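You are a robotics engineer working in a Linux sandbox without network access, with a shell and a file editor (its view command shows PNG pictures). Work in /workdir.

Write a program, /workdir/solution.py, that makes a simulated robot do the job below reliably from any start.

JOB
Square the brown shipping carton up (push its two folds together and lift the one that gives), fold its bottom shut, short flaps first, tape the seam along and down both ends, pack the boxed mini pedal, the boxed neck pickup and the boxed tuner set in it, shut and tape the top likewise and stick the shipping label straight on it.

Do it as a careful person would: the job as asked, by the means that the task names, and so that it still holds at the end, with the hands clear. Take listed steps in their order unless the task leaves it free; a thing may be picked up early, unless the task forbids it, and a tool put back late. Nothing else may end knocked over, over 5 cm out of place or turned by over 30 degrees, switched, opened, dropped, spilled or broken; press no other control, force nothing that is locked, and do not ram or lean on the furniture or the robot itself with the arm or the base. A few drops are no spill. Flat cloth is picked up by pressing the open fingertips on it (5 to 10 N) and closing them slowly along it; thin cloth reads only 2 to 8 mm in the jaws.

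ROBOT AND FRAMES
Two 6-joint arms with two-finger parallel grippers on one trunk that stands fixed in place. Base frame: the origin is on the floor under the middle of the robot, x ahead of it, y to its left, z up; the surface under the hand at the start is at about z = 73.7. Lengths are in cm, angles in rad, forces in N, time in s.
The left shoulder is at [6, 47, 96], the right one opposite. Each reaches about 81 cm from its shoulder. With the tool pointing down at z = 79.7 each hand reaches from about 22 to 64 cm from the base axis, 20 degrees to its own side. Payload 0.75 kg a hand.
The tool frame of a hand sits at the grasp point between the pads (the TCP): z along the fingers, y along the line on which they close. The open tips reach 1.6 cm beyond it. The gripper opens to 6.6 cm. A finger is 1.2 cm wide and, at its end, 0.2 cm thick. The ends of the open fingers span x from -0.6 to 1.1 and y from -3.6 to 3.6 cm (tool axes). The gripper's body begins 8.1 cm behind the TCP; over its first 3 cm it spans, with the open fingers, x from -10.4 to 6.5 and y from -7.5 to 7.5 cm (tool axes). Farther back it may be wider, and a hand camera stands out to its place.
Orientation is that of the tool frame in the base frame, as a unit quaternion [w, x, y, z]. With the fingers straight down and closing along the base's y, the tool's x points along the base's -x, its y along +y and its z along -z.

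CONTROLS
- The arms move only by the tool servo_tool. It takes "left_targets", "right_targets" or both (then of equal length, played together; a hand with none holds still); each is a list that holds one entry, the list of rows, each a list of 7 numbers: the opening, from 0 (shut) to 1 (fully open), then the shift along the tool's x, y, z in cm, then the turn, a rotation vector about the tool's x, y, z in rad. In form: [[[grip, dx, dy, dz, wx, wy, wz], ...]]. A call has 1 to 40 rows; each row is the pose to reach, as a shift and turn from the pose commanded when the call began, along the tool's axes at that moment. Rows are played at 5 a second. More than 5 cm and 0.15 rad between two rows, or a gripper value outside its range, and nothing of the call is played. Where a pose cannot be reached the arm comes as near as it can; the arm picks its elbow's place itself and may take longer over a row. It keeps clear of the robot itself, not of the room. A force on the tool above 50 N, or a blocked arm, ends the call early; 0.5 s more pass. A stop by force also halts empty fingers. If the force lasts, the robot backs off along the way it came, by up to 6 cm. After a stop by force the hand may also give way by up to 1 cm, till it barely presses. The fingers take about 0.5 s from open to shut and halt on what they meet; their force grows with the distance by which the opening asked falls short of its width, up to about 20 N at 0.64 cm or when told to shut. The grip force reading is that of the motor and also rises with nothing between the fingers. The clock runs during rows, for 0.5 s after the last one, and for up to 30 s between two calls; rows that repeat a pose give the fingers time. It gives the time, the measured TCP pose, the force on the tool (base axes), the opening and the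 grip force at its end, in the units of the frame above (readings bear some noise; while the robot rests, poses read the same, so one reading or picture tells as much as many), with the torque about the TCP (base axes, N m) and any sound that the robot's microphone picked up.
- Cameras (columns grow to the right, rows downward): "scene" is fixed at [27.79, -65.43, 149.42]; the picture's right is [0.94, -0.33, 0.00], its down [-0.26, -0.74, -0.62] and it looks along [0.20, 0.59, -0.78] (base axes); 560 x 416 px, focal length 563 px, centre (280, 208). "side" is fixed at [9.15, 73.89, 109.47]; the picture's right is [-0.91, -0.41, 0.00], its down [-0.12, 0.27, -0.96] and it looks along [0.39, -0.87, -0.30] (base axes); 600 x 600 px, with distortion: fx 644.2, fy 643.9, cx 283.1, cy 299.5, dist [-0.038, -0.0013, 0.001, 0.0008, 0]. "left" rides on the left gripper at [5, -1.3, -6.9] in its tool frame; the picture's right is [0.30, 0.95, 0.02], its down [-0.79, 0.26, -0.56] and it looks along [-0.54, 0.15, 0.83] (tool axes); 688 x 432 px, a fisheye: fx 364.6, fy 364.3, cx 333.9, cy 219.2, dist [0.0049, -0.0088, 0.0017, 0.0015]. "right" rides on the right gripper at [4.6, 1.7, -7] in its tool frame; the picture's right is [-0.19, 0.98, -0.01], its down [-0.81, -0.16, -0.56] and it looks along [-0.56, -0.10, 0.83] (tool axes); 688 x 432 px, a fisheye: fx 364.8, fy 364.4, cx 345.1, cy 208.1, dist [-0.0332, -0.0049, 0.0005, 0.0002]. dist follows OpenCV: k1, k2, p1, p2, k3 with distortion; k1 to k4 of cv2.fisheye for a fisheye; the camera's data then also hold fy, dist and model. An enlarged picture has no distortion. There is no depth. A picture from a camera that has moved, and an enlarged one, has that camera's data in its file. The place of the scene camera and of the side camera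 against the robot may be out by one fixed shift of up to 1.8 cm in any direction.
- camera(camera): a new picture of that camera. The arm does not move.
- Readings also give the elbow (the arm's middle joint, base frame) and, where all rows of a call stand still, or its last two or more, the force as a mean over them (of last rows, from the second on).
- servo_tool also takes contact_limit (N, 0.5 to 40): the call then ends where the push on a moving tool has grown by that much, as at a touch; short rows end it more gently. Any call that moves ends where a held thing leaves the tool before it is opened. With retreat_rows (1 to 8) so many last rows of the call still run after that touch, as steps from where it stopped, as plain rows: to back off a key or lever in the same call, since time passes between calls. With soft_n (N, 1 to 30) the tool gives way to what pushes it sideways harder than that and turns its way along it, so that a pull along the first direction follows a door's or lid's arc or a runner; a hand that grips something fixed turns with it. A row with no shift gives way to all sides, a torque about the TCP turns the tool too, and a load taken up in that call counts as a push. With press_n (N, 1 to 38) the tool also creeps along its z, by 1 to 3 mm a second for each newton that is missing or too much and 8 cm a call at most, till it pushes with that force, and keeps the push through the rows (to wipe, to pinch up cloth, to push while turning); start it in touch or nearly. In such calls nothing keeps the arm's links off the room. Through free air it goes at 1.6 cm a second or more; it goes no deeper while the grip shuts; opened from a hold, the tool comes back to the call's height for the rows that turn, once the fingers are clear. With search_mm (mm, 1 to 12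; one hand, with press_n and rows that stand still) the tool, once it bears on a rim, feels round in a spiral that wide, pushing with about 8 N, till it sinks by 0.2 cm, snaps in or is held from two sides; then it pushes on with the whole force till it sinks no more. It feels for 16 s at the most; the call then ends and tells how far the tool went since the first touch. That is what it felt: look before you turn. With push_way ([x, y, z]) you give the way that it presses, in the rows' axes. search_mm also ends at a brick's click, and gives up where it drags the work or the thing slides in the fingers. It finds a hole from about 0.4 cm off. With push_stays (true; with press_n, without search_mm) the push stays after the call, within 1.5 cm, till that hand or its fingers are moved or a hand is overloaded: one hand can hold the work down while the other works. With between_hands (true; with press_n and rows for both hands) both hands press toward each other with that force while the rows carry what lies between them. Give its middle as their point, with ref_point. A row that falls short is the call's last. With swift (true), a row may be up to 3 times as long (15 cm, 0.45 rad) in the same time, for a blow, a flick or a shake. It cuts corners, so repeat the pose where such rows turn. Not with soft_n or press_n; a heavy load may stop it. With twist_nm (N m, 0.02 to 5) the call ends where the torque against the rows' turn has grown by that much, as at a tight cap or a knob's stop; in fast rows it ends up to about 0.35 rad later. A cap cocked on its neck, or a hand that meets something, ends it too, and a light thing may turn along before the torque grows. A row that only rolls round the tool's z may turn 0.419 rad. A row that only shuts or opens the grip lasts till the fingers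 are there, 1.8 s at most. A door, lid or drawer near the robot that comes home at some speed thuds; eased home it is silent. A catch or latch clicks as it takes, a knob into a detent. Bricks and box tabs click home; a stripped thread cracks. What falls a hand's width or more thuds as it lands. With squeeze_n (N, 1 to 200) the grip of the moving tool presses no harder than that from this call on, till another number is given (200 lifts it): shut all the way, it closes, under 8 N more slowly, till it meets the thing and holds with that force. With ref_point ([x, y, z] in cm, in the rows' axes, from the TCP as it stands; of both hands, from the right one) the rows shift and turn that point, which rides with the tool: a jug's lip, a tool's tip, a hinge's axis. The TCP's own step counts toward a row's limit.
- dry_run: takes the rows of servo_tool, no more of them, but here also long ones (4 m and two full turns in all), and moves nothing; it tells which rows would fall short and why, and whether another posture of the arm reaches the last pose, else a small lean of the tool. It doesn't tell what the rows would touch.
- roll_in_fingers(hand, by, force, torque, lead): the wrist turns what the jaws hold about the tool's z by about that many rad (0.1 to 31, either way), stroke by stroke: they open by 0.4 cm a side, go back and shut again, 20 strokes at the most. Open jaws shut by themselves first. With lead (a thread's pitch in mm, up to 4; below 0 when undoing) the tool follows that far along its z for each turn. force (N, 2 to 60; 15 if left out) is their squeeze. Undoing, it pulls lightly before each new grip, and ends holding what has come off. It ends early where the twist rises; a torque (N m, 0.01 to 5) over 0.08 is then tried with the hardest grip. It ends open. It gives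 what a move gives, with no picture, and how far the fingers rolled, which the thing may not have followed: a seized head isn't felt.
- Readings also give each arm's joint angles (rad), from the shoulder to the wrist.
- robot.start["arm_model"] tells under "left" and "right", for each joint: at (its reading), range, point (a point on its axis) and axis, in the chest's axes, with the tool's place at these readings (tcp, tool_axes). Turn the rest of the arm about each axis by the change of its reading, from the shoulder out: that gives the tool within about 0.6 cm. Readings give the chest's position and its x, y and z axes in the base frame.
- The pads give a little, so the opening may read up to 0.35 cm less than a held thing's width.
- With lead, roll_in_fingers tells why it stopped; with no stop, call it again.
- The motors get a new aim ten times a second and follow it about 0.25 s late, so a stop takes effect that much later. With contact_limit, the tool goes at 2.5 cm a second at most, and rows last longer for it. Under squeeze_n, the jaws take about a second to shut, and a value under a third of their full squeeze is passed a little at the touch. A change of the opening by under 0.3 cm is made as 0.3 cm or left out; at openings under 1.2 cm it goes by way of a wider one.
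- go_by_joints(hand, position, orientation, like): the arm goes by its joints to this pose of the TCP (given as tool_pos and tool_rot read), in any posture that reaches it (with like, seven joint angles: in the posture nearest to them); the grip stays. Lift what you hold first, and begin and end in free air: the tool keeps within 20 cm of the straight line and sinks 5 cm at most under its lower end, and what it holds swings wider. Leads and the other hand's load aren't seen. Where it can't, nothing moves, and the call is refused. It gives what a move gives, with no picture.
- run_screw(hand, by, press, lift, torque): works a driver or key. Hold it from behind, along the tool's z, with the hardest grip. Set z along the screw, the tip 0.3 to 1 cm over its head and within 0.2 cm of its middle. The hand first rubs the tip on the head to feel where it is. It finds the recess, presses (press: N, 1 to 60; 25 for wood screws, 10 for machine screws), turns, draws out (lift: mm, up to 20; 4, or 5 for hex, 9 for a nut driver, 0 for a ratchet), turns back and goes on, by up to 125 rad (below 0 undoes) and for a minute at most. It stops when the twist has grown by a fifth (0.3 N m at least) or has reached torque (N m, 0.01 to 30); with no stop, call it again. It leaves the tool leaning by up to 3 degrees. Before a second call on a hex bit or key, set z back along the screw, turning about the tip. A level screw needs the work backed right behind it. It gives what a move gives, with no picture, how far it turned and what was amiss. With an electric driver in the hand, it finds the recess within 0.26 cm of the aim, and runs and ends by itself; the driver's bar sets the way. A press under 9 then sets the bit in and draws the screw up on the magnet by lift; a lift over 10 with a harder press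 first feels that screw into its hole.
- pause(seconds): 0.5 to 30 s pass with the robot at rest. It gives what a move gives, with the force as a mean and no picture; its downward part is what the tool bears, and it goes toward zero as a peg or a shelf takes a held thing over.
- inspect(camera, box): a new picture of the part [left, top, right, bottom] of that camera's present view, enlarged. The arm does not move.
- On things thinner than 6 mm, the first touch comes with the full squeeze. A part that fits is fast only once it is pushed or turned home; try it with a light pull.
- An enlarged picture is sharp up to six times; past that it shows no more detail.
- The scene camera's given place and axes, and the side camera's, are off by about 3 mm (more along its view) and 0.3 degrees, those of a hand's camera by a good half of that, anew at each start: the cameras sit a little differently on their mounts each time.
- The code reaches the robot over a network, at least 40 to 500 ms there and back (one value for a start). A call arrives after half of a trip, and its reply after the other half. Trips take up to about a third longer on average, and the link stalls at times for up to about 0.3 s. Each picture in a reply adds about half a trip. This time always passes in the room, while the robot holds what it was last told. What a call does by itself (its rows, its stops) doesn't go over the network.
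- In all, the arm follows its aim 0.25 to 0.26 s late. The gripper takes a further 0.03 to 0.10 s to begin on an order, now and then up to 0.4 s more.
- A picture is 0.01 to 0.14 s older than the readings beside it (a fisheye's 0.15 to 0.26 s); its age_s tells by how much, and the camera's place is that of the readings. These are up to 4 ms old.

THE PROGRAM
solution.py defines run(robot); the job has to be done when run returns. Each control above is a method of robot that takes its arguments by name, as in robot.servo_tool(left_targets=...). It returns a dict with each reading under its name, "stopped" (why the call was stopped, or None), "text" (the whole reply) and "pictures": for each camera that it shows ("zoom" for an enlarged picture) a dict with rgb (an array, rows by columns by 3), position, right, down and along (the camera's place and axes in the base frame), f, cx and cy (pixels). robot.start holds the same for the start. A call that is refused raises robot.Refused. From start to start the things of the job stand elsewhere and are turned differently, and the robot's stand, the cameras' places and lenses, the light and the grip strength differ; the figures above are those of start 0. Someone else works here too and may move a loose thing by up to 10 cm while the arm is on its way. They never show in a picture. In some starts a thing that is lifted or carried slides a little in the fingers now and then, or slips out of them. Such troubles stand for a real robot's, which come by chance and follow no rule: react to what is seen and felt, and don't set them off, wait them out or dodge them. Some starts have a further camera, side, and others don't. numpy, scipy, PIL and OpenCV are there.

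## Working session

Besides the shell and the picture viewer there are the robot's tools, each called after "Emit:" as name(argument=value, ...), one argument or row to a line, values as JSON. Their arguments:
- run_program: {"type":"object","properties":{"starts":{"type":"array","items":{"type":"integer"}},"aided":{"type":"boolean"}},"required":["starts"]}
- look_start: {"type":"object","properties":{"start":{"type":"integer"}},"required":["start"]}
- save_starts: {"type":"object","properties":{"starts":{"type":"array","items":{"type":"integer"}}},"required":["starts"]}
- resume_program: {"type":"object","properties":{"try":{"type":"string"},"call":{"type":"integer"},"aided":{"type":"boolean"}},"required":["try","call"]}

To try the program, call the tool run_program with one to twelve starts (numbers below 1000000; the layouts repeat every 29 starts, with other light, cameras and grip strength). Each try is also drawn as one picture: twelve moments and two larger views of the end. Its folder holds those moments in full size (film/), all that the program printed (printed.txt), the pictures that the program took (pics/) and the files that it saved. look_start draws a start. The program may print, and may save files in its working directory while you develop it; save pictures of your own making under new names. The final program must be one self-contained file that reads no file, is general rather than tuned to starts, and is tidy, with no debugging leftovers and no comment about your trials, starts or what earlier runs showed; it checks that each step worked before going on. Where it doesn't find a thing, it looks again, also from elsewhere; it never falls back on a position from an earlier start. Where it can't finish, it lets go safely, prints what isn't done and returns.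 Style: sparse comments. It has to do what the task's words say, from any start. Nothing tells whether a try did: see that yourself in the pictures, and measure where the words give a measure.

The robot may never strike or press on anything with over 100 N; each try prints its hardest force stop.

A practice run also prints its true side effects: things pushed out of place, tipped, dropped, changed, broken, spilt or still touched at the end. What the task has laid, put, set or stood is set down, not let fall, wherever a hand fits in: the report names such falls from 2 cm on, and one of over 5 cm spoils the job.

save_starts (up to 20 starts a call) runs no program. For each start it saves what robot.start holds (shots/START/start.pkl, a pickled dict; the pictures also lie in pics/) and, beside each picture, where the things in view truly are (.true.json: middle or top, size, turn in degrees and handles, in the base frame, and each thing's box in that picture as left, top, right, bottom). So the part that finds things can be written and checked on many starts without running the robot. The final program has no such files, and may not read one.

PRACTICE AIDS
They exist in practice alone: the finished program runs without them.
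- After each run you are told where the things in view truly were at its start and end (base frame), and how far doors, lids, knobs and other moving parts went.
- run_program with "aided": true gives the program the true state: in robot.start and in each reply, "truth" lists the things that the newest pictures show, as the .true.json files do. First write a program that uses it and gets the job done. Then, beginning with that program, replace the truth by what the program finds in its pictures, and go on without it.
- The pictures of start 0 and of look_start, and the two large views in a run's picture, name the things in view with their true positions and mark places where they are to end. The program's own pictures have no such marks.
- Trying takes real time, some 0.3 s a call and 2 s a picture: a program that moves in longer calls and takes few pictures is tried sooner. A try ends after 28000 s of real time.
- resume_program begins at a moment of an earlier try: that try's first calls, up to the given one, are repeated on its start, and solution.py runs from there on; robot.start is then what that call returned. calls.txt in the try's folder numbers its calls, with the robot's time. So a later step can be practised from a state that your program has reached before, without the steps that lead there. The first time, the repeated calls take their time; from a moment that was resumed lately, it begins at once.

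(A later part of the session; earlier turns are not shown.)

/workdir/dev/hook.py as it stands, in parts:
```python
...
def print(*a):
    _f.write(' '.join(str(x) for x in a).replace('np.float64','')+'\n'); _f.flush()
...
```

```bash
cd /workdir && cat src/e_bench.py; cat dev/hook.py; cat dev/e.py; cat mk.py
```

```text
# ---------------------------------------------------------------- the bench

def outline(x0, x1, y0, y1, step=1.0):
    return np.concatenate([np.linspace(a, b, int(norm(b - a) / step) + 2) for a, b in ring(rectangle(x0, x1, y0, y1))])


GUN_OUTLINE = np.concatenate([outline(-15.4, -2, -3, -0.5), outline(-2, 9, -5, 6.3), outline(9, 15.4, -6.3, 0)])
FEEDER_OUTLINE = outline(-5, 8.5, -6, 6)
HAND = np.concatenate([outline(x0, x1, -y, y, 2.5) + z * UP for x0, x1, y, z in (
    (-0.6, 1.1, 3.6, 1.6), (-1.8, 2, 4.6, -1.6), (-3, 3, 5.6, -4.9), (4, 6.2, 2.5, -7.4), (4, 6.2, 2.5, -9.4),
    (-2, 2, 7.5, -7.7), (-12.2, 0, 2.3, -9.7), (-12.2, 3, 2.3, -14), (-3, 3, 3, -20))])


def gaps_to(frame, size, points):
    """The distances, seen from above, between a box and some points."""
    return norm(np.maximum(np.abs(frame.local(points)[..., :2]) - size[:2] / 2, 0))


def hand_room(goal, blocks):
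    """The least distance between the hand and some blocks, each a frame on the bench and a size."""
    points = goal.frame.world(HAND)
    return min((np.abs(frame.local(points)) - size * (0.5, 0.5, 1)).max(1).min() for frame, size in blocks)


class Bench:
    """Finds the things by looking, and leads the hands over them."""

    SURVEY = [((28, 16, 110), 0, 0), ((40, 16, 106), -1.3, 0), ((46, 30, 104), -1.7, -0.05),
              ((38, 34, 94), -1.5, 0.7), ((30, 34, 108), -0.8, 0.15), ((26, 46, 108), 0, 0.1),
              ((36, 26, 104), 0.9, -0.1), ((42, 15, 100), 0, -0.1)]

    def __init__(self, robot):
        self.body = Body(robot)
        self.left, self.right = self.arms = self.body.arms
        self.move, self.look = self.body.move, self.body.look
        self.table = 74.0
        self.boxes, self.sizes, self.lookouts = {}, {}, {}
        self.carton, self.posture, self.skew, self.flaps = None, None, 0.0, OPEN
        self.gun = self.label = self.edge = self.clutter = None

    @property
    def rim(self):
        return self.posture.rim

    def spot(self, xy, yaw=0.0, height=0.0):
        return Frame(vec(*xy[:2], self.table + height), Rz(yaw))

    def between(self, a, b, u):
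        return self.spot(a.p + u * (b.p - a.p), a.yaw + u * wrap(b.yaw - a.yaw))

    def both(self, goal):
        return {arm: goal(arm.side) for arm in self.arms}

    def follow(self, steps, speed, **options):
        return self.move({arm: [step[arm] for step in steps] for arm in steps[0]}, speed, **options)

    def safe_height(self, arm, tool):
        """How high the tool has to be for the hand and its load to clear what stands under them."""
        points = tool.world(np.r_[HAND, arm.load])
        ground = np.full(len(points), FEEDER[2] + 2)
        if self.posture:
            corners = self.posture.shape(level(np.zeros(4)), self.skew, self.flaps).lines[:, 0]
            low, high, local = corners.min(0) - 2.5, corners.max(0) + 2.5, self.carton.local(points)
            ground[((local > low) & (local < high))[:, :2].all(1)] = high[2]
        return tool.p[2] + (self.table + ground - points[:, 2]).max()

    def aside(self, side):
        return Goal(vec(30, 34 * side, self.table + 32), pointing(-0.5 * side, 0), 1.0)

    def unflip(self, arm, goal):
        """Takes a hand up and on to a goal, where its wrist is bent the usual way."""
        self.move({arm: arm.aim.above(self.safe_height(arm, arm.aim.frame))})
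        self.body.sweep(arm, arm.solve(*goal.frame))

    def travel(self, goals, hold=0):
        """Takes each arm up as far as needed, across and down to its goal."""
        for _ in range(2):
            for arm in goals:
                if arm.bend < 0:
                    self.unflip(arm, self.aside(arm.side))
            heights = {arm: max(self.safe_height(arm, Frame(*arm.pose(arm.between(arm.aim, goal, u, True))))
                                for u in np.linspace(0, 1, 13)) for arm, goal in goals.items()}
            low = {arm: arm.aim.above(heights[arm]) for arm in goals if arm.aim.p[2] < heights[arm] - 0.3}
            routes = {arm: [goal.above(heights[arm]), goal] for arm, goal in goals.items()}
            if (not low or self.move(low)) and self.move(routes, 20.0, swing=True, hold=hold):
                return
        raise Failed("an arm was held up on its way")

    def glance(self, goals):
        self.travel({arm: goal.above(self.safe_height(arm, goal.frame)) for arm, goal in goals.items()}, hold=2)
        return [self.look(arm) for arm in goals]

    def look_round(self, arms, shift=(0, 0, 0)):
        def station(side, p, azimuth, tilt):
            return Goal(vec(1, side, 1) * np.add(p, shift), pointing(side * azimuth, tilt), 1.0)

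        return [view for pose in self.SURVEY for view in self.glance({arm: station(arm.side, *pose) for arm in arms})]

    def look_at(self, arm, target, turns, distance):
        """Pictures of a point from the arm's own side, turned aside by each of the angles."""
        tilt = 0.3 + np.clip(0.035 * (norm(target - arm.shoulder) - 56), 0, 0.7)
        return [view for turn in turns
                for view in self.glance({arm: gaze(target, arm.bearing(target) + turn, tilt, distance)})]

    def survey(self):
        """Calibrates the arms and finds everything."""
        for arm in self.arms:
            self.body.jump(arm, arm.solve(arm.aim.p + UP, DOWN))
        views = []
        for shift in ((0, 0, 0), (4, 6, 3), (-3, -3, -4)):
            views += self.look_round(self.arms, shift) + [self.look()]
            if calibrate(self.body, views, self.table + 2) > 0.3 and self.take_stock(views[-17:-1]):
                return
        raise Failed("not all things of the job were found")

    def take_stock(self, views):
        left, right = own = [[view for view in views if view.arm is arm] for arm in self.arms]
        self.left.white, self.right.white = map(white_point, own)
        boxes = {name: find_box(left, name, self.table, 1) for name in BOXES}
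        flat = find(views, FLAT_SHAPE, self.spot((42, -6)), 19, 0.6, 1)
        label = find(left, FEEDER_SHAPE, self.spot((56, 20), 0, FEEDER[2]), 19, 0.9, 1)
        gun = find_gun(right, self.table, 1)
        found = [flat, label, gun, *boxes.values()]
        if min(sighting.support for sighting in found) < 0.17:
            return False
        self.carton, self.label, self.gun = flat.frame, label.frame, gun.frame
        for name, box in boxes.items():
            self.boxes[name], self.sizes[name] = box.frame, box.details
        heights = [0, FEEDER[2] + 0.05, 3.05] + [size[2] / 2 for size in self.sizes.values()]
        self.table = np.median([sighting.frame.p[2] - height for sighting, height in zip(found, heights)])
        self.edge = find(views, EDGE_SHAPE, self.spot((23, 0)), 12, 0.3).frame
        self.clutter = clutter(left, self.table)
        for frame, size in [(self.spot(self.carton.at(0, -8.5, 0), self.carton.yaw), vec(27, 41))] + [
                (self.boxes[name], self.sizes[name]) for name in BOXES]:
            self.clutter = self.clutter[gaps_to(frame, size, self.clutter) > 1.8]
        return True

    def search(self, what, arm, target, finder):
        """Looks where a thing was last seen, then from farther off, then all round."""
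        for look in (lambda: self.look_at(arm, target, (0,), 28), lambda: self.look_at(arm, target, (-0.5, 0.4), 38),
                     lambda: self.look_round([arm])):
            sighting = finder(look())
            if sighting.support > 0.25:
                return sighting
        raise Failed(f"the {what} was not found")

    def confirm(self, what, arm, hover, shape, frame):
        """Goes close to a thing and checks from there that it has not been moved; gives its frame."""
        self.travel({arm: hover}, hold=2)
        sighting = track([self.look(arm)], shape, frame)
        if sighting.support < 0.21:
            raise Failed(f"the {what} is not where it was")
        return sighting.frame

    def track_shut_carton(self, views):
        shape = carton_shape(self.rim, self.skew, SHUT)
        sighting = best(track(views, shape, self.carton, (0.8, 0.4, 0.2, 0.1)[first:]) for first in (0, 1))
        if sighting.support > 0.1:
            self.carton = self.spot(sighting.frame.p, sighting.frame.yaw)

    def see_box(self, name):
        _, self.boxes[name], self.sizes[name] = self.search(
            name, self.left, self.boxes[name].p, lambda views: find_box(views, name, self.table))

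    def see_gun(self):
        self.gun = self.search("tape gun", self.right, self.gun.world(HANDLE),
                               lambda views: find_gun(views, self.table)).frame

    def see_label(self):
        self.label = self.search("label", self.left, self.label.p,
                                 lambda views: find(views, FEEDER_SHAPE, self.label, 12, 0.6)).frame

    def see_flat(self):
        for azimuth, tilt, distance in ((1.2, 0.45, 32), (0.6, 0.3, 40), (1.5, 0.7, 44)):
            goals = self.both(lambda s: gaze(self.carton.at(0, 10 * s - 8.5, 0), -s * azimuth, tilt, distance))
            sighting = find(self.glance(goals), FLAT_SHAPE, self.carton, 12, 0.6)
            if sighting.support > 0.15:
                self.carton = self.spot(sighting.frame.p, sighting.frame.yaw)
                return self.carton
        raise Failed("the flat carton was not found")

    def see_carton(self, *states, arms=None):
        """Finds the carton in one of the states, each a posture, flap angles and a rough yaw; gives the pictures."""
        views = []
        for stations, reach in ((((0.9, 0.55, 46), (1.35, 0.85, 50)), 12), (((1.6, 0.6, 46), (0.5, 0.3, 40)), 24)):
            target = self.carton.at(0, 0, 8)
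            for azimuth, tilt, distance in stations:
                views += self.glance({arm: gaze(target, -arm.side * azimuth, tilt, distance)
                                      for arm in arms or self.arms})
            sighting = best(find_carton(views, posture, flaps, self.spot(target, yaw), reach)
                            for posture, flaps, yaw in states)
            if sighting.support > 0.13:
                _, self.carton, (self.posture, self.skew, self.flaps) = sighting
                self.lookouts = {view.arm: (view.arm.aim, self.carton_support(view)) for view in views}
                return views
        raise Failed("the carton was not found")

    def carton_support(self, view):
        return support([view], self.posture.shape(self.carton, self.skew, self.flaps), 0.3)

    def carton_unmoved(self, arm):
        """Looks again from where the carton was last seen."""
        goal, before = self.lookouts[arm]
        return self.carton_support(*self.glance({arm: goal})) > 0.6 * before

    def see_held(self, what, arm, views, shape, held, play):
        """Where a thing sits in the hand; play is how much it can twist between the pads."""
        sighting = find_held(views, shape, arm.now.frame, held, play)
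        if sighting.support < 0.22:
            raise Failed(f"the {what} was not seen in the hand")
        return sighting.frame


import pickle, zlib, time, builtins, traceback
np.set_printoptions(precision=2,suppress=True,linewidth=200)
_f=open('out.txt','w')
def print(*a):
    _f.write(' '.join(str(x) for x in a).replace('np.float64','')+'\n'); _f.flush()
T={}; MARKS={}
class Cnt:
    def __init__(s,r,n): s._r=r; s.n=n; s.Refused=r.Refused; s.start=r.start; s.last=r.start; s.heard=''; s.see(r.start)
    def see(s,r):
        for t in r.get('truth',[]): T[t['name'].replace('brown shipping carton ','')]=t
    def __getattr__(s,k):
        f=getattr(s._r,k)
        def g(**kw):
            s.n+=1
            try: r=f(**kw)
            except s.Refused as e: print('  REFUSED',k,str(e)[:200]); raise
            s.see(r)
            if 'clock' in r and 'left_tool_pos' in r:
                s.last=r; s.heard+=' '.join(l for l in r['text'].split('\n') if l.startswith('heard'))
                extra=[l[:170] for l in r['text'].split('\n') if not l.startswith(('left_','right_','clock','chest','left joints','right joints','stops so far','hardest','stopped','heard: rip','heard: snap'))]
                if extra: print('  !',s.n,extra)
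                if r['stopped']: print('  STOP',s.n,r['stopped'][15:85])
            return r
        return g
_between=Arm.between; _clip=[0]
def between(s,a,b,u,swing):
    if u==1:
        gp,gR=s.pose(s.limited(s.solve(b.p,b.R,s.bend))); d=norm(gp-b.p)+20*norm(rotvec(gR.T@b.R))
        if d>.3 and (b.grip!=1.0 or d>5) and _clip[0]!=ROB.n: _clip[0]=ROB.n; print('  CLIP',ROB.n,s.name,round(d,1),s.solve(b.p,b.R,s.bend))
        assert d<7 or b.grip==1.0
    return _between(s,a,b,u,swing)
Arm.between=between
class _P(pickle.Pickler):
    def persistent_id(s,o):
        if o is ROB: return 'ROB'
        if isinstance(o,type) and globals().get(o.__name__) is o and o.__module__==Arm.__module__: return o.__name__
class _U(pickle.Unpickler):
    def persistent_load(s,k): return globals().get(k)
def dumps(o):
    import io; f=io.BytesIO(); _P(f).dump(o); return zlib.compress(f.getvalue(),1)
def loads(b):
    import io; return _U(io.BytesIO(zlib.decompress(b))).load()
def mark(job,tag=''):
    MARKS[ROB.n]=dumps((job,T)); pickle.dump(MARKS,open('cl.pkl','wb')); print('== mark',tag,ROB.n,'t',ROB.last.get('clock'))
def begin(robot):
    global ROB
    ROB=Cnt(robot,RES['n'] if RES else 0)
    if RES:
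        job,t=loads(bytes.fromhex(RES['s'])); T.update({**t,**T}); return job
def ctruth(tag=''):
    c=T.get('brown shipping carton',{})
    print(tag,'carton',c.get('centre'),c.get('yaw'),c.get('tilt'),' '.join(''.join(w[0] for w in n.split())+'=%g'%round(t['now']) for n,t in sorted(T.items()) if abs(t.get('now',0))>1.9 and n not in('back wall','right wall')))
def ef(b): return ' '.join(f"{a.name[0]} lag={a.lag.round(1)} F={a.force.round()}" for a in b.arms)
def t_table(): return T['brown shipping carton']['foot_top_z'][0] if 'boxed mini pedal' not in T else T['boxed mini pedal']['foot_top_z'][0]
def t_flat(z):
    c=T['brown shipping carton']; return Frame(vec(*c['centre'][:2],z),Rz(rad(c['yaw']+90)))
def t_stand(z):
    f,k,l,r=[vec(*T[n]['centre']) for n in('brown shipping carton','back wall','left wall','right wall')]
    return Frame(vec(*((f+k)/2)[:2],z),Rz(np.arctan2(*(r-l)[1::-1])))
def t_gun(ref):
    g=T['red tape gun']; c=vec(*g['centre']); u=unit(vec(-9.35,-1.8,0)); w=unit(vec(*g['handles'][0])-c)
    R=rot(np.arange(0,6.283,.003)[:,None]*w)@rot(unit(np.cross(u,w)+1e-9)*np.arccos(np.clip(u@w,-1,1)))
    e=(np.degrees(np.arccos(np.clip(R[:,2,2],-1,1)))-g['tilt'])**2+wrap(np.degrees(np.arctan2(R[:,1,0],R[:,0,0]))-g['yaw'],360)**2*(1-R[:,2,0]**2)+.002*np.degrees(norm(rotvec(R.transpose(0,2,1)@ref)))**2
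    return Frame(c,R[e.argmin()])
DATA=[]
def record(j,kind,views):
    views=[copy(v) for v in views]
    for v in views: v.maps={}
    pickle.dump(dumps(dict(kind=kind,views=views,arms=j.arms,prior={k:getattr(j,k,None) for k in('carton','boxes','gun','held_gun','label','posture','flaps')},T=T,table=j.table,n=ROB.n)),open('d_%03d_%s.pkl'%(ROB.n,kind),'wb'))
def t_box(n,z):
    t=T['boxed '+n]; return Frame(vec(*t['centre']),Rz(rad(t['yaw'])))
def btruth(j):
    c=t_stand(j.table); c=j.spot(c.p,wrap(c.yaw+PI/2,PI)-PI/2)
    print(*[(n[:4],c.local(t_box(n,0).p).round(1).tolist(),round(np.degrees(wrap(t_box(n,0).yaw-c.yaw,PI/2))),T['boxed '+n]['tilt']) for n in BOXES])
ZS=[]
def zoom(j,cam,p,r):
    v=j.look(None if cam=='scene' else cam); c=v.project(p); s=r/norm(p-v.p)*v.focal[0]; h,w=v.rgb.shape[:2]
    z=ROB.inspect(camera=getattr(cam,'name',cam),box=[int(max(0,c[0]-s*1.4)),int(max(0,c[1]-s)),int(min(w,c[0]+s*1.4)),int(min(h,c[1]+s))])['pictures']['zoom']['rgb']
    ZS.append(cv2.resize(z if cam=='scene' else z[::-1,::-1],(392,280),interpolation=cv2.INTER_AREA)); L=ZS+[0*ZS[0]]*(-len(ZS)%4)
    cv2.imwrite('z.png',np.vstack([np.hstack(L[i:i+4]) for i in range(0,len(L),4)])[...,::-1])
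def trace(j):
    f=Body.play
    def play(s,*a,**k):
        r=f(s,*a,**k); c=T['brown shipping carton']
        if TR[0]: print(ROB.n,c['centre'],c['yaw'],c['tilt'],' '.join(''.join(w[0] for w in n.split())+'=%g'%round(t['now']) for n,t in sorted(T.items()) if abs(t.get('now',0))>4 and n not in('back wall','right wall')),*[a.lag.round(1) for a in s.arms])
        return r
    Body.play=play
TR=[1]

def t_label(): t=T['shipping label']; return Frame(vec(*t['centre']),Rz(rad(t['yaw']+90)))
LAST=[]; SUP=[]
def after(cls,name):
    def deco(g):
        f=getattr(cls,name)
        def w(s,*a,**k):
            r=f(s,*a,**k)
            try: g(s,r,*a)
            except KeyError: pass
            return r
        w.__name__=name; setattr(cls,name,w)
    return deco
def spy(name):
    f=globals()[name]
    def w(*a,**k):
        r=f(*a,**k); SUP.append(round(float(getattr(r,'support',r)),2)); return r
    globals()[name]=w
for _k in('track','find','find_carton','find_held','calibrate'): spy(_k)
def sup(n=2): r=sorted(SUP)[::-1][:n]; SUP.clear(); return r
def err(f,t,per=PI): return '%s %.1f'%((f.p-t.p).round(1),np.degrees(wrap(f.yaw-t.yaw,per)))
@after(Body,'look')
def _(s,r,*a):
    LAST.append(r); del LAST[:-18]; v=copy(r); v.maps={}; v.rgb=cv2.imencode('.jpg',r.rgb,[1,97])[1]; r.n=v.n=ROB.n
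    pickle.dump((ROB.n,dumps((v,T))),open('views.pkl','ab'))
@after(Bench,'take_stock')
def _(j,r,V):
    record(j,'survey',V); print('stock',r,SUP[0],SUP[-1]); sup()
    if r: print('  edge',j.edge.p.round(),round(j.edge.yaw,2)); print('  table',round(j.table-t_table(),2),err(j.carton,t_flat(j.table)),*[err(j.boxes[n],t_box(n,0)) for n in BOXES])
@after(Bench,'see_box')
def _(j,r,n): print(' see',ROB.n,n,sup(),j.boxes[n].p.round(),round(j.boxes[n].yaw,1),T and err(j.boxes[n],t_box(n,0)))
@after(Bench,'see_gun')
def _(j,r): print(' see gun',ROB.n,sup(),T and err(j.gun,t_gun(np.eye(3))))
@after(Bench,'see_label')
def _(j,r): print(' see label',ROB.n,sup(),T and err(j.label,t_label()))
@after(Bench,'see_flat')
def _(j,r): print(' see flat',ROB.n,sup(),r.p.round(),T and err(r,t_flat(j.table)))
@after(Bench,'confirm')
def _(j,r,w,a,h,s,f): print(' confirm',sup(),err(r,f))
@after(Bench,'see_held')
def _(j,r,w,a,V,s,h,p):
    print(' held',sup(),(r.p-h.p).round(1),rotvec(r.R@h.R.T))
    if 'label' in w: record(j,'heldlabel',V)
    if 'gun' in w: record(j,'heldgun',V); print('   roller err',T and t_gun(a.now.R@r.R).local(a.now.frame.then(r).world(ROLLER))-ROLLER,'piv %.2f pad %.1f'%(np.arctan2(r.R[2,0],-r.R[2,2]),r.local(PAD)[2]))
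@after(Bench,'see_carton')
def _(j,V,*a):
    k={LYING:'lying',INVERTED:'inv',ON_END:'end',UPRIGHT:'up'}[j.posture]; e=' bottom flap' if k=='inv' else ' top flap'
    if len(a)==1 and a[0][1] is SHUT: record(j,'shut',V)
    print(' see',k,ROB.n,sup(),j.carton.p[:2].round(1),round(j.carton.yaw,2),np.round(j.flaps),round(np.degrees(j.skew),1),T and ([round(T[q+e]['now']) for q in('left','back','right','front')],err(j.carton,(t_flat if k=='lying' else t_stand)(j.table))))
@after(Job,'taped')
def _(j,r): print(' taped',r,sup(),TP); TP.clear(); record(j,'ends',LAST[-2:])
@after(Job,'pack')
def _(j,r): btruth(j)
_wd=Job.withdraw
def withdraw(j): record(j,'fail',LAST[-4:]); print('   at',ROB.n,sup(3),ef(j.body),[a.gap for a in j.arms]); FAILS.append(1); assert len(FAILS)<=MAXFAIL; _wd(j)
Job.withdraw=withdraw; FAILS=[]; MAXFAIL=5
TP=[]; PEEK=[0]
def tape_report(j,top,s):
    h=ROB.heard; ROB.heard=''; n=j.right.now; t=''
    if PEEK[0] and T and s[2] not in(.85,.65) and (s[0]>0 or s[0]<-10): j.look(j.right); t='/%.1f'%top.local(t_gun(n.R@j.held_gun.R).world(ROLLER))[1]
    TP.append('%.1f'%top.local(n.frame.world(j.right.contact))[1]+t+'r'*('rip' in h)+'S'*('snap' in h))
@after(Job,'cut_tape')
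def _(j,r): print(' tape',*TP); TP.clear()
_leg=tape_leg
def tape_leg(v,e): r=_leg(v,e); TP.append(round(r,1)); return r
def go(robot,last=99):
  try:
    j=begin(robot) or Job(ROB); k0=getattr(j,'k',0)
    for k,(name,f) in list(enumerate(j.steps()))[k0:last+1]: f(); j.k=k+1; mark(j,name)
    if last>9:
        print(' labelled',sup()); j.rest()
        if T: c=t_stand(j.table); c=j.spot(c.p,wrap(c.yaw,PI)); l=t_label(); print('label',c.local(l.p),round(np.degrees(l.yaw-c.yaw),1))
  except Exception: print(traceback.format_exc()[-420:]); record(j,'fail',LAST[-4:])

@after(Job,'crease')
def _(j,r,*a): print(' crease',len(r)==2,[round(norm(a.push),1) for a in j.arms])
def tape_detail(j,top,s):
    h=ROB.heard; ROB.heard=''; a=j.right; n=a.now; j.look(a); g=t_gun(n.R@j.held_gun.R); c=t_stand(t_table()+j.rim+BOARD); c=Frame(c.p,Rz(top.yaw+wrap(c.yaw-top.yaw,PI)))
    R=c.R.T@g.R@(Rz(-PI/2)@Ry(PI/2)).T; ax=R[:,1]; sl=j.held_gun.relative(n.frame.relative(g)); e=' bottom flap' if j.posture==INVERTED else ' top flap'
    print(ROB.n,('%.1f %.1f %.2f'%s[:3]),*np.round(s[3] if len(s)>3 else ()).astype(int),'|',*top.local(n.frame.world(a.contact)).round(1),'|',*c.local(g.world(ROLLER)).round(1),'lean %.2f ax %d %d'%(np.arctan2(R[2,0],R[0,0]),*np.degrees(ax[[0,2]]).round()),'piv',*np.degrees(rotvec(sl.R)).round().astype(int),'c',*top.local(c.p)[:2].round(1),'r'*h.count('rip')+'S'*('snap' in h))
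def taper(j):
    arm,top,r=j.right,j.spot(j.carton.p,j.carton.yaw,j.rim+BOARD),ROLLER_RADIUS
    def roll(*steps,speed=4.0):
        j.move({arm:[j.rolling(top,*s) for s in steps]},speed); tape_detail(j,top,steps[-1])
    def press(x,y,az,tilt,grip,f=11):
        R=top.R@pointing(az,tilt); j.travel({j.left:tip_at(top.at(x,y,7),R,grip)})
        j.move({j.left:[tip_at(top.at(x,y,1.0),R,grip,-4*UP),tip_at(top.at(x,y,.8*np.sin(tilt)),R,grip,-f*UP)]},5.0)
    return arm,top,r,roll,press

@after(Job,'roll')
def _(j,r,*s): tape_report(j,j.top,s[-1])
@after(Bench,'track_shut_carton')
def _(j,r,V): print(' track',sup(1),T and j.carton.local(t_stand(j.table).p)[:2].round(1))

_play=Body.play; WATCH=[]
def play(s,*a,**k):
    r=_play(s,*a,**k)
    if WATCH and T: WATCH[-1]()
    return r
Body.play=play
def watch(name):
    def deco(g):
        f=getattr(Job,name)
        def w(j,*a,**k):
            WATCH.append(lambda:print(' w',name,ROB.n,*g(j,*a)))
            try: return f(j,*a,**k)
            finally: WATCH.pop()
        w.__name__=name; setattr(Job,name,w)
    return deco
@after(Bench,'carton_unmoved')
def _(j,r,a): print(' see unmoved',r,round(j.lookouts[a][1],2),round(j.carton_support(LAST[-1]),2))

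@after(Job,'see_packed')
def _(j,r,n,p): print(' see centre',n,sup(),j.carton.local(j.boxes[n].p).round(1),T and j.carton.local(t_box(n,0).p).round(1))
@after(Job,'grip_gun')
def _(j,r): print(' grip',ROB.n,'rise %.2f'%(j.gun.p[2]-j.table-3.05),'pad',j.gun.local(j.right.now.frame.world(PAD)).round(2),j.right.gap)
@after(Job,'seat_on_folds')
def _(j,r,f,n): print(' seat',ROB.n,r,n,np.round([j.floor[a] for a in j.arms],2),'span %.2f'%j.span(),f.p[:2].round(),j.opening_place().p[:2],round(j.opening_place().yaw,2))
@after(Job,'aim_label')
def _(j,r): print(' aim',T and j.carton.local(t_stand(j.table).p)[:2].round(1),T and j.carton.local(t_label().p).round(1),j.carton.local(r.p).round(1))
run=go
import sys,pickle,glob,os
res=None; open('solution.py','w').write('def run(robot): pass')
src=''.join(open(f).read() for f in sorted(glob.glob('src/*.py')))
if sys.argv[1:]==['final']: open('solution.py','w').write(src.rstrip()+'\n'); sys.exit()
if len(sys.argv)>2 and 's' in sys.argv[1] and '_' not in sys.argv[1]: sys.argv[1]=sys.argv[1].replace('s','_start')
if len(sys.argv)>2:
    a=sys.argv[1]; d=glob.glob('runs/%03d_*'%int(a) if a.isdigit() else 'runs/'+a)[0]; n=int(sys.argv[2])
    cl=pickle.load(open(d+'/cl.pkl','rb')); res={'n':n,'s':cl[n].hex()}
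open('solution.py','w').write('RES=%r\n'%res+src+open('dev/hook.py').read()+open('dev/e.py').read())
```

```bash
cd /workdir && for f in $(ls runs/1[0-9][0-9]_*/out.txt 2>/dev/null); do if grep -q "left the tool\|slipped" $f; then echo "$f: $(grep -B2 'STOP' $f | grep -v '^--' | cut -c1-42 | tr '\n' '|' | cut -c1-260)"; fi; done | tail -40; grep -n "def find_gun" -A22 src/d_see.py; grep -n "GUN_SHAPE\|^HANDLE\|^ROLLER\|^PAD\|^TIP" src/*.py | head
```

```text
runs/107_start5/out.txt:  see 386 tuner set [0.4, 0.23] [44. 27. 75| confirm [0.57] [-0.  -0.2  0. ] 0.0|  STOP 392 5 (left hand): the held thing l|
runs/122_start13/out.txt:  see 44 mini pedal [0.42, 0.26] [39.  9. 7| confirm [0.53] [ 0. -0.  0.] -0.3|  STOP 50 7 (left hand): the held thing le|
runs/122_start7/out.txt:  see 29 neck pickup [0.5, 0.19] [39. 32. 7| confirm [0.6] [0.  0.  0.1] 0.1|  STOP 35 6 (left hand): the held thing le|
runs/133_start106/out.txt:  confirm [0.54] [-0.1  0.1  0. ] -0.1| held [0.53] [-0.   0.1  0.3] [-0.   -0.02|  STOP 53 1 (left hand): the held thing le|
runs/140_start30/out.txt:  see 272 neck pickup [0.5, 0.18] [47. 21. | confirm [0.52] [ 0.1  0.1 -0.1] 0.0|  STOP 278 5 (left hand): the held thing l|
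runs/140_start48/out.txt:  see up 329 [0.18] [37.9 -2.2] -1.6 [ 2.  | confirm [0.63] [ 0.1 -0.   0. ] 0.5|  STOP 335 6 (left hand): the held thing l|
runs/151_start53/out.txt:  see up 382 [0.24] [37.4 -2.4] -1.58 [-0. | confirm [0.49] [-0. -0. -0.] -0.1|  STOP 388 6 (left hand): the held thing l|
234:def find_gun(views, table, slack=0.3):
235-    return find_tinted(views, GUN_SHAPE, "red", table + 3, 6.4, PI, slack)
236-
237-
238-def find_held(views, shape, tool, held, play):
239-    """A thing between the pads, where it can slide and pivot; gives its frame in the tool's axes."""
240-    def shifted(values):
241-        return Frame(values[[0, 2, 1]], rot(values[3:])).then(held)
242-
243-    values, fit = locate(views, lambda values: shape.placed(tool.then(shifted(values))),
244-                         [vec(0, 0, 0, 0, pitch, 0) for pitch in np.arange(-0.42, 0.43, 0.07)],
245-                         (1, 1, 8 * play, play, 0.1, play), 2.4, support)
246-    return Sighting(fit, shifted(values))
247-
248-
249-def find_carton(views, posture, flaps, near, reach):
250-    """The erected carton in one posture; the details are that, its skew and the angles of its flaps."""
251-    def model(values, lines=slice(None)):
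252-        shape = posture.shape(level(np.insert(values, 2, near.p[2])), values[3], np.r_[values[4:], flaps][:4])
253-        return shape._replace(lines=shape.lines[lines])
254-
255-    spread = (1, 1, 0.08, 0.08)
256-    starts = [vec(*near.p[:2], near.yaw + angle, 0) for angle in np.arange(-1.5, 1.6, 0.1)]
src/a_math.py:57:TIP, PAD = vec(0, 0, 1.6), vec(0.25, 0, 1.6)
src/d_see.py:110:GUN_SHAPE = gun_shape()
src/d_see.py:235:    return find_tinted(views, GUN_SHAPE, "red", table + 3, 6.4, PI, slack)
src/f_job.py:607:        gun = self.confirm("tape gun", arm, grasp(7), GUN_SHAPE, self.gun)
src/f_job.py:620:        arm.load = self.held_gun.world(GUN_SHAPE.lines[:, 0])
src/f_job.py:649:        self.held_gun = self.see_held("tape gun", arm, views, GUN_SHAPE, self.held_gun, 0.08)
```

```bash
cd /workdir && cat > solution.py <<'E'
import numpy as np, cv2
def run(robot):
    s=robot.start
    print({k:s[k] for k in s if k.startswith('right_') })
    ims=[]
    for c in ('right','left','scene'):
        r=robot.camera(camera=c); im=r['pictures'][c]['rgb']; ims.append(cv2.resize(im[::-1,::-1] if c!='scene' else im,(500,330)))
        for t in r.get('truth',[]):
            if 'gun' in t['name']: print(c,{k:t[k] for k in t if k in('centre','yaw','tilt','handles')})
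    cv2.imwrite('z.png',np.hstack(ims)[...,::-1])
E
```

```text
(no output)
```

Emit:
resume_program(
  try="159_start210",
  call=251,
  aided=true,
)

```text
start 210: the program ran to its end; ended at 537 s after 3 calls; force stops 0; side effects: ship gun is still touched; picture: runs/160_start210/film.png
truly, at the start (base frame, cm): brown shipping carton middle [42.2, 1.3, 74.8], turned -84.0 degrees; boxed mini pedal middle [37.8, 21.4, 76.8], turned 126.0 degrees; brown shipping carton inside top [37.8, 0.9, 83.5], turned -84.0 degrees; boxed neck pickup middle [39.3, 31.8, 76.5], turned -31.0 degrees; boxed tuner set middle [27.2, 24.8, 76.6], turned 110.0 degrees; shipping label middle [56.7, 27.4, 82.2], turned -84.0 degrees; power plug middle [44.3, 41.1, 75.3], turned -102.0 degrees; brown shipping carton front bottom flap middle [32.9, 0.4, 74.8], turned to 0.0 degrees (shut 90.0, open 0.0); brown shipping carton left bottom flap middle [32.9, 3.9, 75.5], turned to 0.0 degrees (shut 90.0, open 0.0); power plug middle [37.6, 42.2, 75.2], turned -120.0 degrees; brown shipping carton back bottom flap middle [34.5, -16.5, 75.8], turned to 0.0 degrees (shut 90.0, open 0.0); label feeder middle [59.3, 27.6, 78.4], turned -84.0 degrees; power lead middle [32.0, 40.4, 75.1]; brown shipping carton right bottom flap middle [35.2, -19.9, 75.1], turned to -0.0 degrees (shut 90.0, open 0.0); brown shipping carton left wall middle [41.9, 4.8, 75.5], turned to 2.0 degrees (shut 90.0, open 0.0); brown shipping carton back wall middle [43.9, -15.6, 75.8], turned to 178.0 degrees (shut 90.0, open 0.0)
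truly, at the end (base frame, cm): brown shipping carton middle [37.8, -13.8, 88.3], turned -22.0 degrees; boxed mini pedal middle [53.8, 40.4, 76.8], turned 167.0 degrees; brown shipping carton inside top [40.9, -5.8, 92.8], turned -22.0 degrees; boxed neck pickup middle [42.9, 28.4, 76.5], turned -52.0 degrees; boxed tuner set middle [27.2, 24.8, 76.6], turned 110.0 degrees; shipping label middle [56.7, 27.4, 82.2], turned -84.0 degrees; red tape gun middle [51.7, -35.0, 112.2], turned -71.0 degrees; brown shipping carton back bottom flap middle [43.2, -2.0, 93.4], turned to 90.3 degrees (shut 90.0, open 0.0); brown shipping carton back wall middle [44.7, 2.1, 88.3], turned to 92.3 degrees (shut 90.0, open 0.0); brown shipping carton left bottom flap middle [33.9, -3.1, 93.0], turned to 90.0 degrees (shut 90.0, open 0.0); brown shipping carton right bottom flap middle [48.6, -8.6, 93.0], turned to 90.0 degrees (shut 90.0, open 0.0); brown shipping carton front bottom flap middle [39.3, -9.8, 93.4], turned to 90.3 degrees (shut 90.0, open 0.0); brown shipping carton left wall middle [29.9, -1.4, 88.3], turned to 87.7 degrees (shut 90.0, open 0.0); brown shipping carton back top flap middle [44.7, 1.9, 78.9], turned to 1.8 degrees (shut 90.0, open 0.0); brown shipping carton right wall middle [52.6, -10.4, 88.3], turned to 87.7 degrees (shut 90.0, open 0.0); brown shipping carton left top flap middle [29.9, -1.4, 79.3], turned to 0.0 degrees (shut 90.0, open 0.0)
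truly, parts that move: brown shipping carton front bottom flap turns from 90 (shut) to 0 (open) degrees: 0 at the start, -1.2 to 90.3 on the way, 90.3 at the end; brown shipping carton left bottom flap turns from 90 (shut) to 0 (open) degrees: 0 at the start, 0 to 149.7 on the way, 90 at the end; brown shipping carton back bottom flap turns from 90 (shut) to 0 (open) degrees: 0 at the start, 0 to 90.3 on the way, 90.3 at the end; brown shipping carton right bottom flap turns from 90 (shut) to 0 (open) degrees: -0 at the start, -0 to 149.5 on the way, 90 at the end; brown shipping carton left wall turns from 90 (shut) to 0 (open) degrees: 2 at the start, 2 to 135 on the way, 87.7 at the end; brown shipping carton back wall turns from 90 (shut) to 0 (open) degrees: 178 at the start, 45 to 178 on the way, 92.3 at the end; brown shipping carton right wall turns from 90 (shut) to 0 (open) degrees: 2 at the start, 2 to 135 on the way, 87.7 at the end; brown shipping carton back top flap turns from 90 (shut) to 0 (open) degrees: 0 at the start, -1.3 to 3.5 on the way, 1.8 at the end
{'right_tool_pos': [50.8, -33.07, 118.71], 'right_tool_rot': [-0.302, 0.671, 0.528, 0.424], 'right_contact_force': [-8.4, 1.2, -7.4], 'right_moment': [0.25, -0.1, -0.23], 'right_finger_gap': 1.94, 'right_finger_force': 27.2, 'right_joint angles': [-0.079, 0.138, 0.0, 1.335, 1.073, 1.431, 1.705], 'right_elbow': [16.01, -47.8, 124.89]}
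right {'centre': [51.7, -35.1, 112.2], 'yaw': -70.0, 'tilt': 89, 'handles': [[50.1, -34.3, 121.6]]}
left {'centre': [51.7, -35.0, 112.2], 'yaw': -73.0, 'tilt': 89, 'handles': [[50.0, -34.3, 121.6]]}
scene {'centre': [51.7, -35.0, 112.2], 'yaw': -72.0, 'tilt': 89, 'handles': [[50.0, -34.3, 121.6]]}
```

View /workdir/runs/160_start210/z.png

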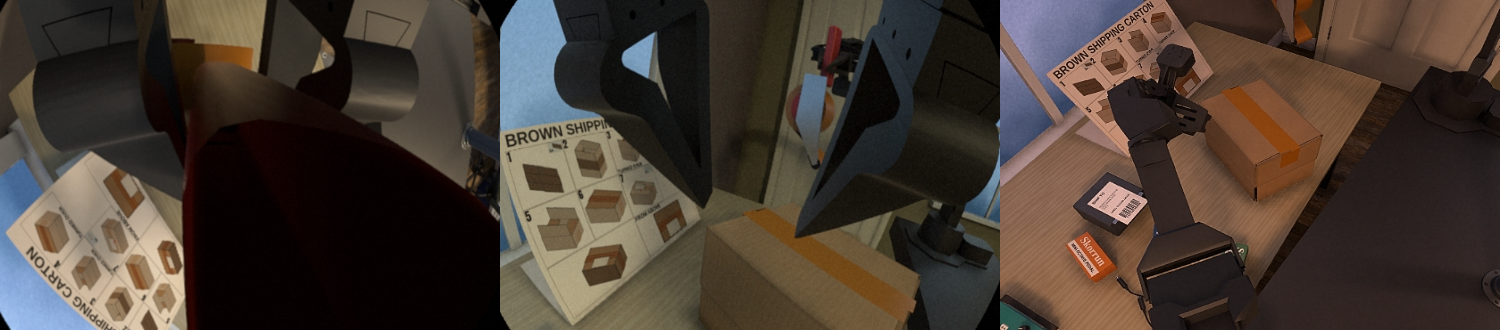

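```bash
cd /workdir && cp old/solution_158.py solution.py && sed -n 60,125p src/d_see.py && sed -n 196,236p src/d_see.py
```

```text
    return Shape(*map(np.concatenate, zip(*shapes)))


def box_shape(size):
    return block(rectangle(-0.5, 0.5, -0.5, 0.5, -0.5) * size, size[2])


def carton_shape(rim, skew, flaps):
    """Walls up to the rim, and flaps folded in by so many degrees: the far, the left, the near and the right one."""
    foot = rectangle(0.08 - END, END - 0.08, 0.08 - SIDE, SIDE - 0.08)
    foot = foot * (1, np.cos(skew), 0) + np.outer(foot[:, 1], X) * np.sin(skew)
    walls, leaves = [], []
    for (a, b), hinge, angle in zip(ring(foot), (rim - BOARD, rim) * 2, rad(flaps)):
        c, d, along = b + hinge * UP, a + hinge * UP, unit(b - a)
        flap = FLAP * np.cos(angle) * UP + (FLAP + BOARD / 2) * np.sin(angle) * vec(-along[1], along[0], 0)
        walls.append((a, b, c, d))
        leaves.append((d + 0.3 * along, c - 0.3 * along, c - 0.3 * along + flap, d + 0.3 * along + flap))
    return panelled(*walls, *leaves)


def gun_shape():
    plate = np.c_[[(-4, -3.4), (-4, 2.35), (6.6, 2.35), (14.2, -4.5), (13.6, -5.35)], [-2.95] * 5]
    strip = sides(vec((8.3, 3.45, -2.4), (12.85, -5.5, -2.4)), 4.8)[0]
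    rims = [circle(*ROLL, z, radius) for z in (-2.4, 2.4) for radius in (5.42, 3.7)]
    lines = [ring(corners) for corners in rims + [plate, circle(*ROLLER[:2], 2.55, ROLLER_RADIUS, 6)]]
    panels = ([(a, b, c, a + c - b) for a, b, c in (plate[:3], plate[2:])] + [rectangle(-2, 9, -4, 0, -2.95)]
              + sides(circle(*ROLL, -2.4, 5.1), 4.8)
              + [circle(*ROLL, z, 5, 12)[k::3] for k in range(3) for z in (-2.4, 2.4)])
    return joined(Shape(np.concatenate(lines), np.array(panels)), panelled(strip),
                  block(rectangle(-15.25, -2.4, -2.8, -0.95, -1.8), 3.15))


def drooping_label():
    left, right = (vec(*[(x, y, -0.02 * max(x + 4.5, 0)**2) for x in np.linspace(-5.7, 5.7, 4)]) for y in (3.8, -3.8))
    return bare(ring(np.r_[left, right[::-1]]))


class Posture(namedtuple("Posture", "rim shift turn")):
    """How the erected carton rests on the bench."""

    def shape(self, frame, skew, flaps):
        return carton_shape(self.rim, skew, flaps).placed(frame.then(Frame(vec(*self.shift), rot(self.turn))))


LYING = Posture(FLAP + WALL, (-FLAP - WALL / 2, 0, SIDE), (2 * PI / 27**0.5,) * 3)
INVERTED = Posture(FLAP + WALL, (0, 0, 0), (0, 0, 0))
ON_END = Posture(WALL + 0.24, (0, 0, END), (0, PI / 2, 0))
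UPRIGHT = Posture(WALL + 0.24, (0, 0, 0), (0, 0, 0))
OPEN, HALF_SHUT, FOLDED, SHUT = (0, 0, 0, 0), (90, 0, 90, 0), (90, 49, 90, 49), (90, 90, 90, 90)

GUN_SHAPE = gun_shape()
FLAT_SHAPE = panelled(*[[(13.6, -5.1, 1.3), (13.6, y, z), (-13.6, y, z), (-13.6, -5.1, 1.3)]
                        for y, z in ((-29.15, 1.15), (12.15, 0.55))])
EDGE_SHAPE = bare([[(0, y, 0), (0, y + 20, 0)] for y in range(-50, 50, 20)])
LABEL_SHAPE = panelled(rectangle(-0.5, 0.5, -0.5, 0.5) * LABEL)
FEEDER_SHAPE = joined(LABEL_SHAPE, block(rectangle(-2.1, 8.5, -6, 6, -0.1), -FEEDER[2]))


def matcher(views, shape, blur):
    """A function that tells how well the shape's points, moved a little, lie on edges in the pictures."""
    points, ahead, terms = shape.points(), shape.points(0.1), []
    stride = np.clip(0.25 * blur // norm(ahead - points), 1, 10)
    used = np.flatnonzero(np.arange(len(points)) // len(shape.lines) % stride == stride // 2)
    for view in views:
        seen = used[view.shows(points[used]) & ~shape.hides(points[used], view.p)]
        if len(seen):
    return max(sightings, key=lambda sighting: sighting.support, default=Sighting())


def level(values):
    return Frame(values[:3], Rz(values[3]))


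def find(views, shape, near, reach, turn, slack=0.3, hints=()):
    """A rigid, level shape within a reach and a turn of a frame; slack is how far its height may be out."""
    def model(values):
        return shape.placed(level(values))

    step = 1.1 / norm(shape.lines[..., :2]).mean()
    starts = [np.r_[near.p, near.yaw + angle] for angle in np.arange(-turn, turn + step, step)]
    values, hinted = locate([*views, *hints], model, starts, (1, 1, slack, step), reach)
    values = refine(views, model, values, (1, 1, slack, step), (0.2, 0.1))
    return Sighting(min(evidence(views, model(values)), 1.3 * hinted), level(values))


def track(views, shape, frame, blurs=(0.4, 0.2, 0.1)):
    """A rigid, level shape that is still about where it was."""
    frame = level(refine(views, lambda values: shape.placed(level(values)), np.r_[frame.p, frame.yaw],
                         (0.7, 0.7, 0.3, 0.06), blurs))
    return Sighting(support(views, shape.placed(frame)), frame)


def find_tinted(views, shape, tint, z, reach, turn, slack):
    hints = [view.only(tint) for view in views]
    return best(find(views, shape, Frame(p, np.eye(3)), reach, turn, slack, hints) for p in patches(hints, z))


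def find_box(views, name, table, slack=0.3):
    """A box on its broad or on its narrow side; the details are its size as it lies."""
    found = [find_tinted(views, box_shape(size), BOX_TINTS[name], table + size[2] / 2, 3.2, PI / 2, slack)
             ._replace(details=size) for size in (BOXES[name], BOXES[name][[0, 2, 1]])]
    return found[int(found[1].support > 1.3 * found[0].support)]


def find_gun(views, table, slack=0.3):
    return find_tinted(views, GUN_SHAPE, "red", table + 3, 6.4, PI, slack)
```

```bash
cd /workdir && cat > solution.py <<'E'
import numpy as np, cv2
def run(robot):
    ims=[]
    for c in ('right','scene'):
        r=robot.camera(camera=c); im=r['pictures'][c]['rgb']; ims.append(cv2.resize(im[::-1,::-1] if c!='scene' else im,(500,330)))
        for t in r.get('truth',[]):
            if 'gun' in t['name']:
                print(c,t)
                if c=='right':
                    b=[int(x) for x in t['box']]; z=robot.inspect(camera=c,box=[b[0]-8,max(0,b[1]-8),b[2]+8,b[3]+8])['pictures']['zoom']['rgb']; ims.append(cv2.resize(z[::-1,::-1],(500,330)))
    cv2.imwrite('z.png',np.hstack(ims)[...,::-1])
E
```

```text
(no output)
```

Emit:
resume_program(
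  try="159_start210",
  call=259,
  aided=true,
)

```text
start 210: the program crashed; ended at 560 s after 1 calls; force stops 0; side effects: none; picture: runs/161_start210/film.png
truly, at the start (base frame, cm): brown shipping carton middle [42.2, 1.3, 74.8], turned -84.0 degrees; boxed mini pedal middle [37.8, 21.4, 76.8], turned 126.0 degrees; brown shipping carton inside top [37.8, 0.9, 83.5], turned -84.0 degrees; boxed neck pickup middle [39.3, 31.8, 76.5], turned -31.0 degrees; boxed tuner set middle [27.2, 24.8, 76.6], turned 110.0 degrees; shipping label middle [56.7, 27.4, 82.2], turned -84.0 degrees; power plug middle [44.3, 41.1, 75.3], turned -102.0 degrees; brown shipping carton front bottom flap middle [32.9, 0.4, 74.8], turned to 0.0 degrees (shut 90.0, open 0.0); brown shipping carton left bottom flap middle [32.9, 3.9, 75.5], turned to 0.0 degrees (shut 90.0, open 0.0); power plug middle [37.6, 42.2, 75.2], turned -120.0 degrees; brown shipping carton back bottom flap middle [34.5, -16.5, 75.8], turned to 0.0 degrees (shut 90.0, open 0.0); label feeder middle [59.3, 27.6, 78.4], turned -84.0 degrees; power lead middle [32.0, 40.4, 75.1]; brown shipping carton right bottom flap middle [35.2, -19.9, 75.1], turned to -0.0 degrees (shut 90.0, open 0.0); brown shipping carton left wall middle [41.9, 4.8, 75.5], turned to 2.0 degrees (shut 90.0, open 0.0); brown shipping carton back wall middle [43.9, -15.6, 75.8], turned to 178.0 degrees (shut 90.0, open 0.0)
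truly, at the end (base frame, cm): brown shipping carton middle [37.8, -13.8, 88.3], turned -22.0 degrees; boxed mini pedal middle [53.8, 40.4, 76.8], turned 167.0 degrees; brown shipping carton inside top [40.9, -5.8, 92.8], turned -22.0 degrees; boxed tuner set middle [27.2, 24.8, 76.6], turned 110.0 degrees; shipping label middle [56.7, 27.4, 82.2], turned -84.0 degrees; brown shipping carton front bottom flap middle [39.3, -9.8, 93.4], turned to 90.3 degrees (shut 90.0, open 0.0); brown shipping carton back bottom flap middle [43.2, -2.0, 93.4], turned to 90.3 degrees (shut 90.0, open 0.0); brown shipping carton left bottom flap middle [33.9, -3.1, 93.0], turned to 90.0 degrees (shut 90.0, open 0.0); brown shipping carton back wall middle [44.7, 2.1, 88.3], turned to 92.3 degrees (shut 90.0, open 0.0); red tape gun middle [52.4, -34.2, 83.4], turned 167.0 degrees; brown shipping carton left wall middle [29.9, -1.4, 88.3], turned to 87.7 degrees (shut 90.0, open 0.0); brown shipping carton right bottom flap middle [48.6, -8.6, 93.0], turned to 90.0 degrees (shut 90.0, open 0.0); brown shipping carton right wall middle [52.6, -10.4, 88.3], turned to 87.7 degrees (shut 90.0, open 0.0); brown shipping carton front top flap middle [37.8, -13.8, 78.9], turned to 0.7 degrees (shut 90.0, open 0.0); power lead middle [32.0, 40.4, 75.1]; brown shipping carton back top flap middle [44.7, 1.9, 78.9], turned to 1.8 degrees (shut 90.0, open 0.0)
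truly, parts that move: brown shipping carton front bottom flap turns from 90 (shut) to 0 (open) degrees: 0 at the start, 0 to 90.3 on the way, 90.3 at the end; brown shipping carton left bottom flap turns from 90 (shut) to 0 (open) degrees: 0 at the start, 0 to 90 on the way, 90 at the end; brown shipping carton back bottom flap turns from 90 (shut) to 0 (open) degrees: 0 at the start, 0 to 90.3 on the way, 90.3 at the end; brown shipping carton right bottom flap turns from 90 (shut) to 0 (open) degrees: -0 at the start, -0 to 90 on the way, 90 at the end; brown shipping carton left wall turns from 90 (shut) to 0 (open) degrees: 2 at the start, 2 to 87.7 on the way, 87.7 at the end; brown shipping carton back wall turns from 90 (shut) to 0 (open) degrees: 178 at the start, 92.3 to 178 on the way, 92.3 at the end; brown shipping carton back top flap turns from 90 (shut) to 0 (open) degrees: 1.8 at the start, 1.8 to 1.8 on the way, 1.8 at the end; brown shipping carton right wall turns from 90 (shut) to 0 (open) degrees: 87.7 at the start, 87.7 to 87.7 on the way, 87.7 at the end
right {'name': 'red tape gun', 'centre': [52.4, -34.2, 83.4], 'size': [30.7, 12.5, 5.8], 'yaw': 167.0, 'tilt': 90, 'foot_top_z': [67.7, 99.0], 'handles': [[57.2, -35.3, 91.5]]}
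Traceback (most recent call last):
  File "solution.py", line 10, in run
    b=[int(x) for x in t['box']]; z=robot.inspect(camera=c,box=[b[0]-8,max(0,b[1]-8),b[2]+8,b[3]+8])['pictures']['zoom']['rgb']; ims.append(cv2.resize(z[::-1,::-1],(500,330)))
                       ~^^^^^^^
KeyError: 'box'
```

```bash
cd /workdir && cp old/solution_158.py solution.py; grep -h "gun" -A12 shots/7/pics/*right.true.json 2>/dev/null | tr -d ' \n' | cut -c1-300; echo; cat out.sh brief.sh; cat runs/159_start211/printed.txt; grep go_by runs/159_start211/calls.txt runs/159_start219/calls.txt; wc -l runs/159_start219/calls.txt runs/159_start218/calls.txt
```

```text
#!/bin/bash
D=$(ls -d runs/* | tail -1); N=$(basename $D | cut -d_ -f1)
for d in runs/${N}_*; do echo "# $d"; cut -c1-${2:-170} $d/out.txt | head -${1:-45}; done
#!/bin/bash
N=${1:-$(basename $(ls -d runs/* | tail -1) | cut -d_ -f1)}
for d in runs/${N}_*; do echo "# $d $(grep '== mark' $d/out.txt | awk '{printf "%s ",$(NF-2)}')"; grep -vE '^(== mark| see| confirm| held|   roller|  edge|  table|stock True| crease True| tape$| tape | w | track|[0-9]+ )' $d/out.txt | cut -c1-150 | head -${2:-22}; done
Setback: a thing slipped out of the fingers
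runs/159_start211/calls.txt:1 0.9 s go_by_joints
runs/159_start211/calls.txt:2 1.8 s go_by_joints
runs/159_start211/calls.txt:342 722.8 s go_by_joints
runs/159_start211/calls.txt:343 723.7 s go_by_joints
runs/159_start219/calls.txt:1 0.8 s go_by_joints
runs/159_start219/calls.txt:2 1.6 s go_by_joints
runs/159_start219/calls.txt:517 1011.2 s go_by_joints
runs/159_start219/calls.txt:518 1012.0 s go_by_joints
  568 runs/159_start219/calls.txt
  579 runs/159_start218/calls.txt
 1147 total
```

Emit:
save_starts(
  starts=[210],
)

```text
shots/210: start.pkl, pics/000_scene.true.json, pics/000_right.true.json, pics/000_left.true.json, pics/000_side.true.json
```

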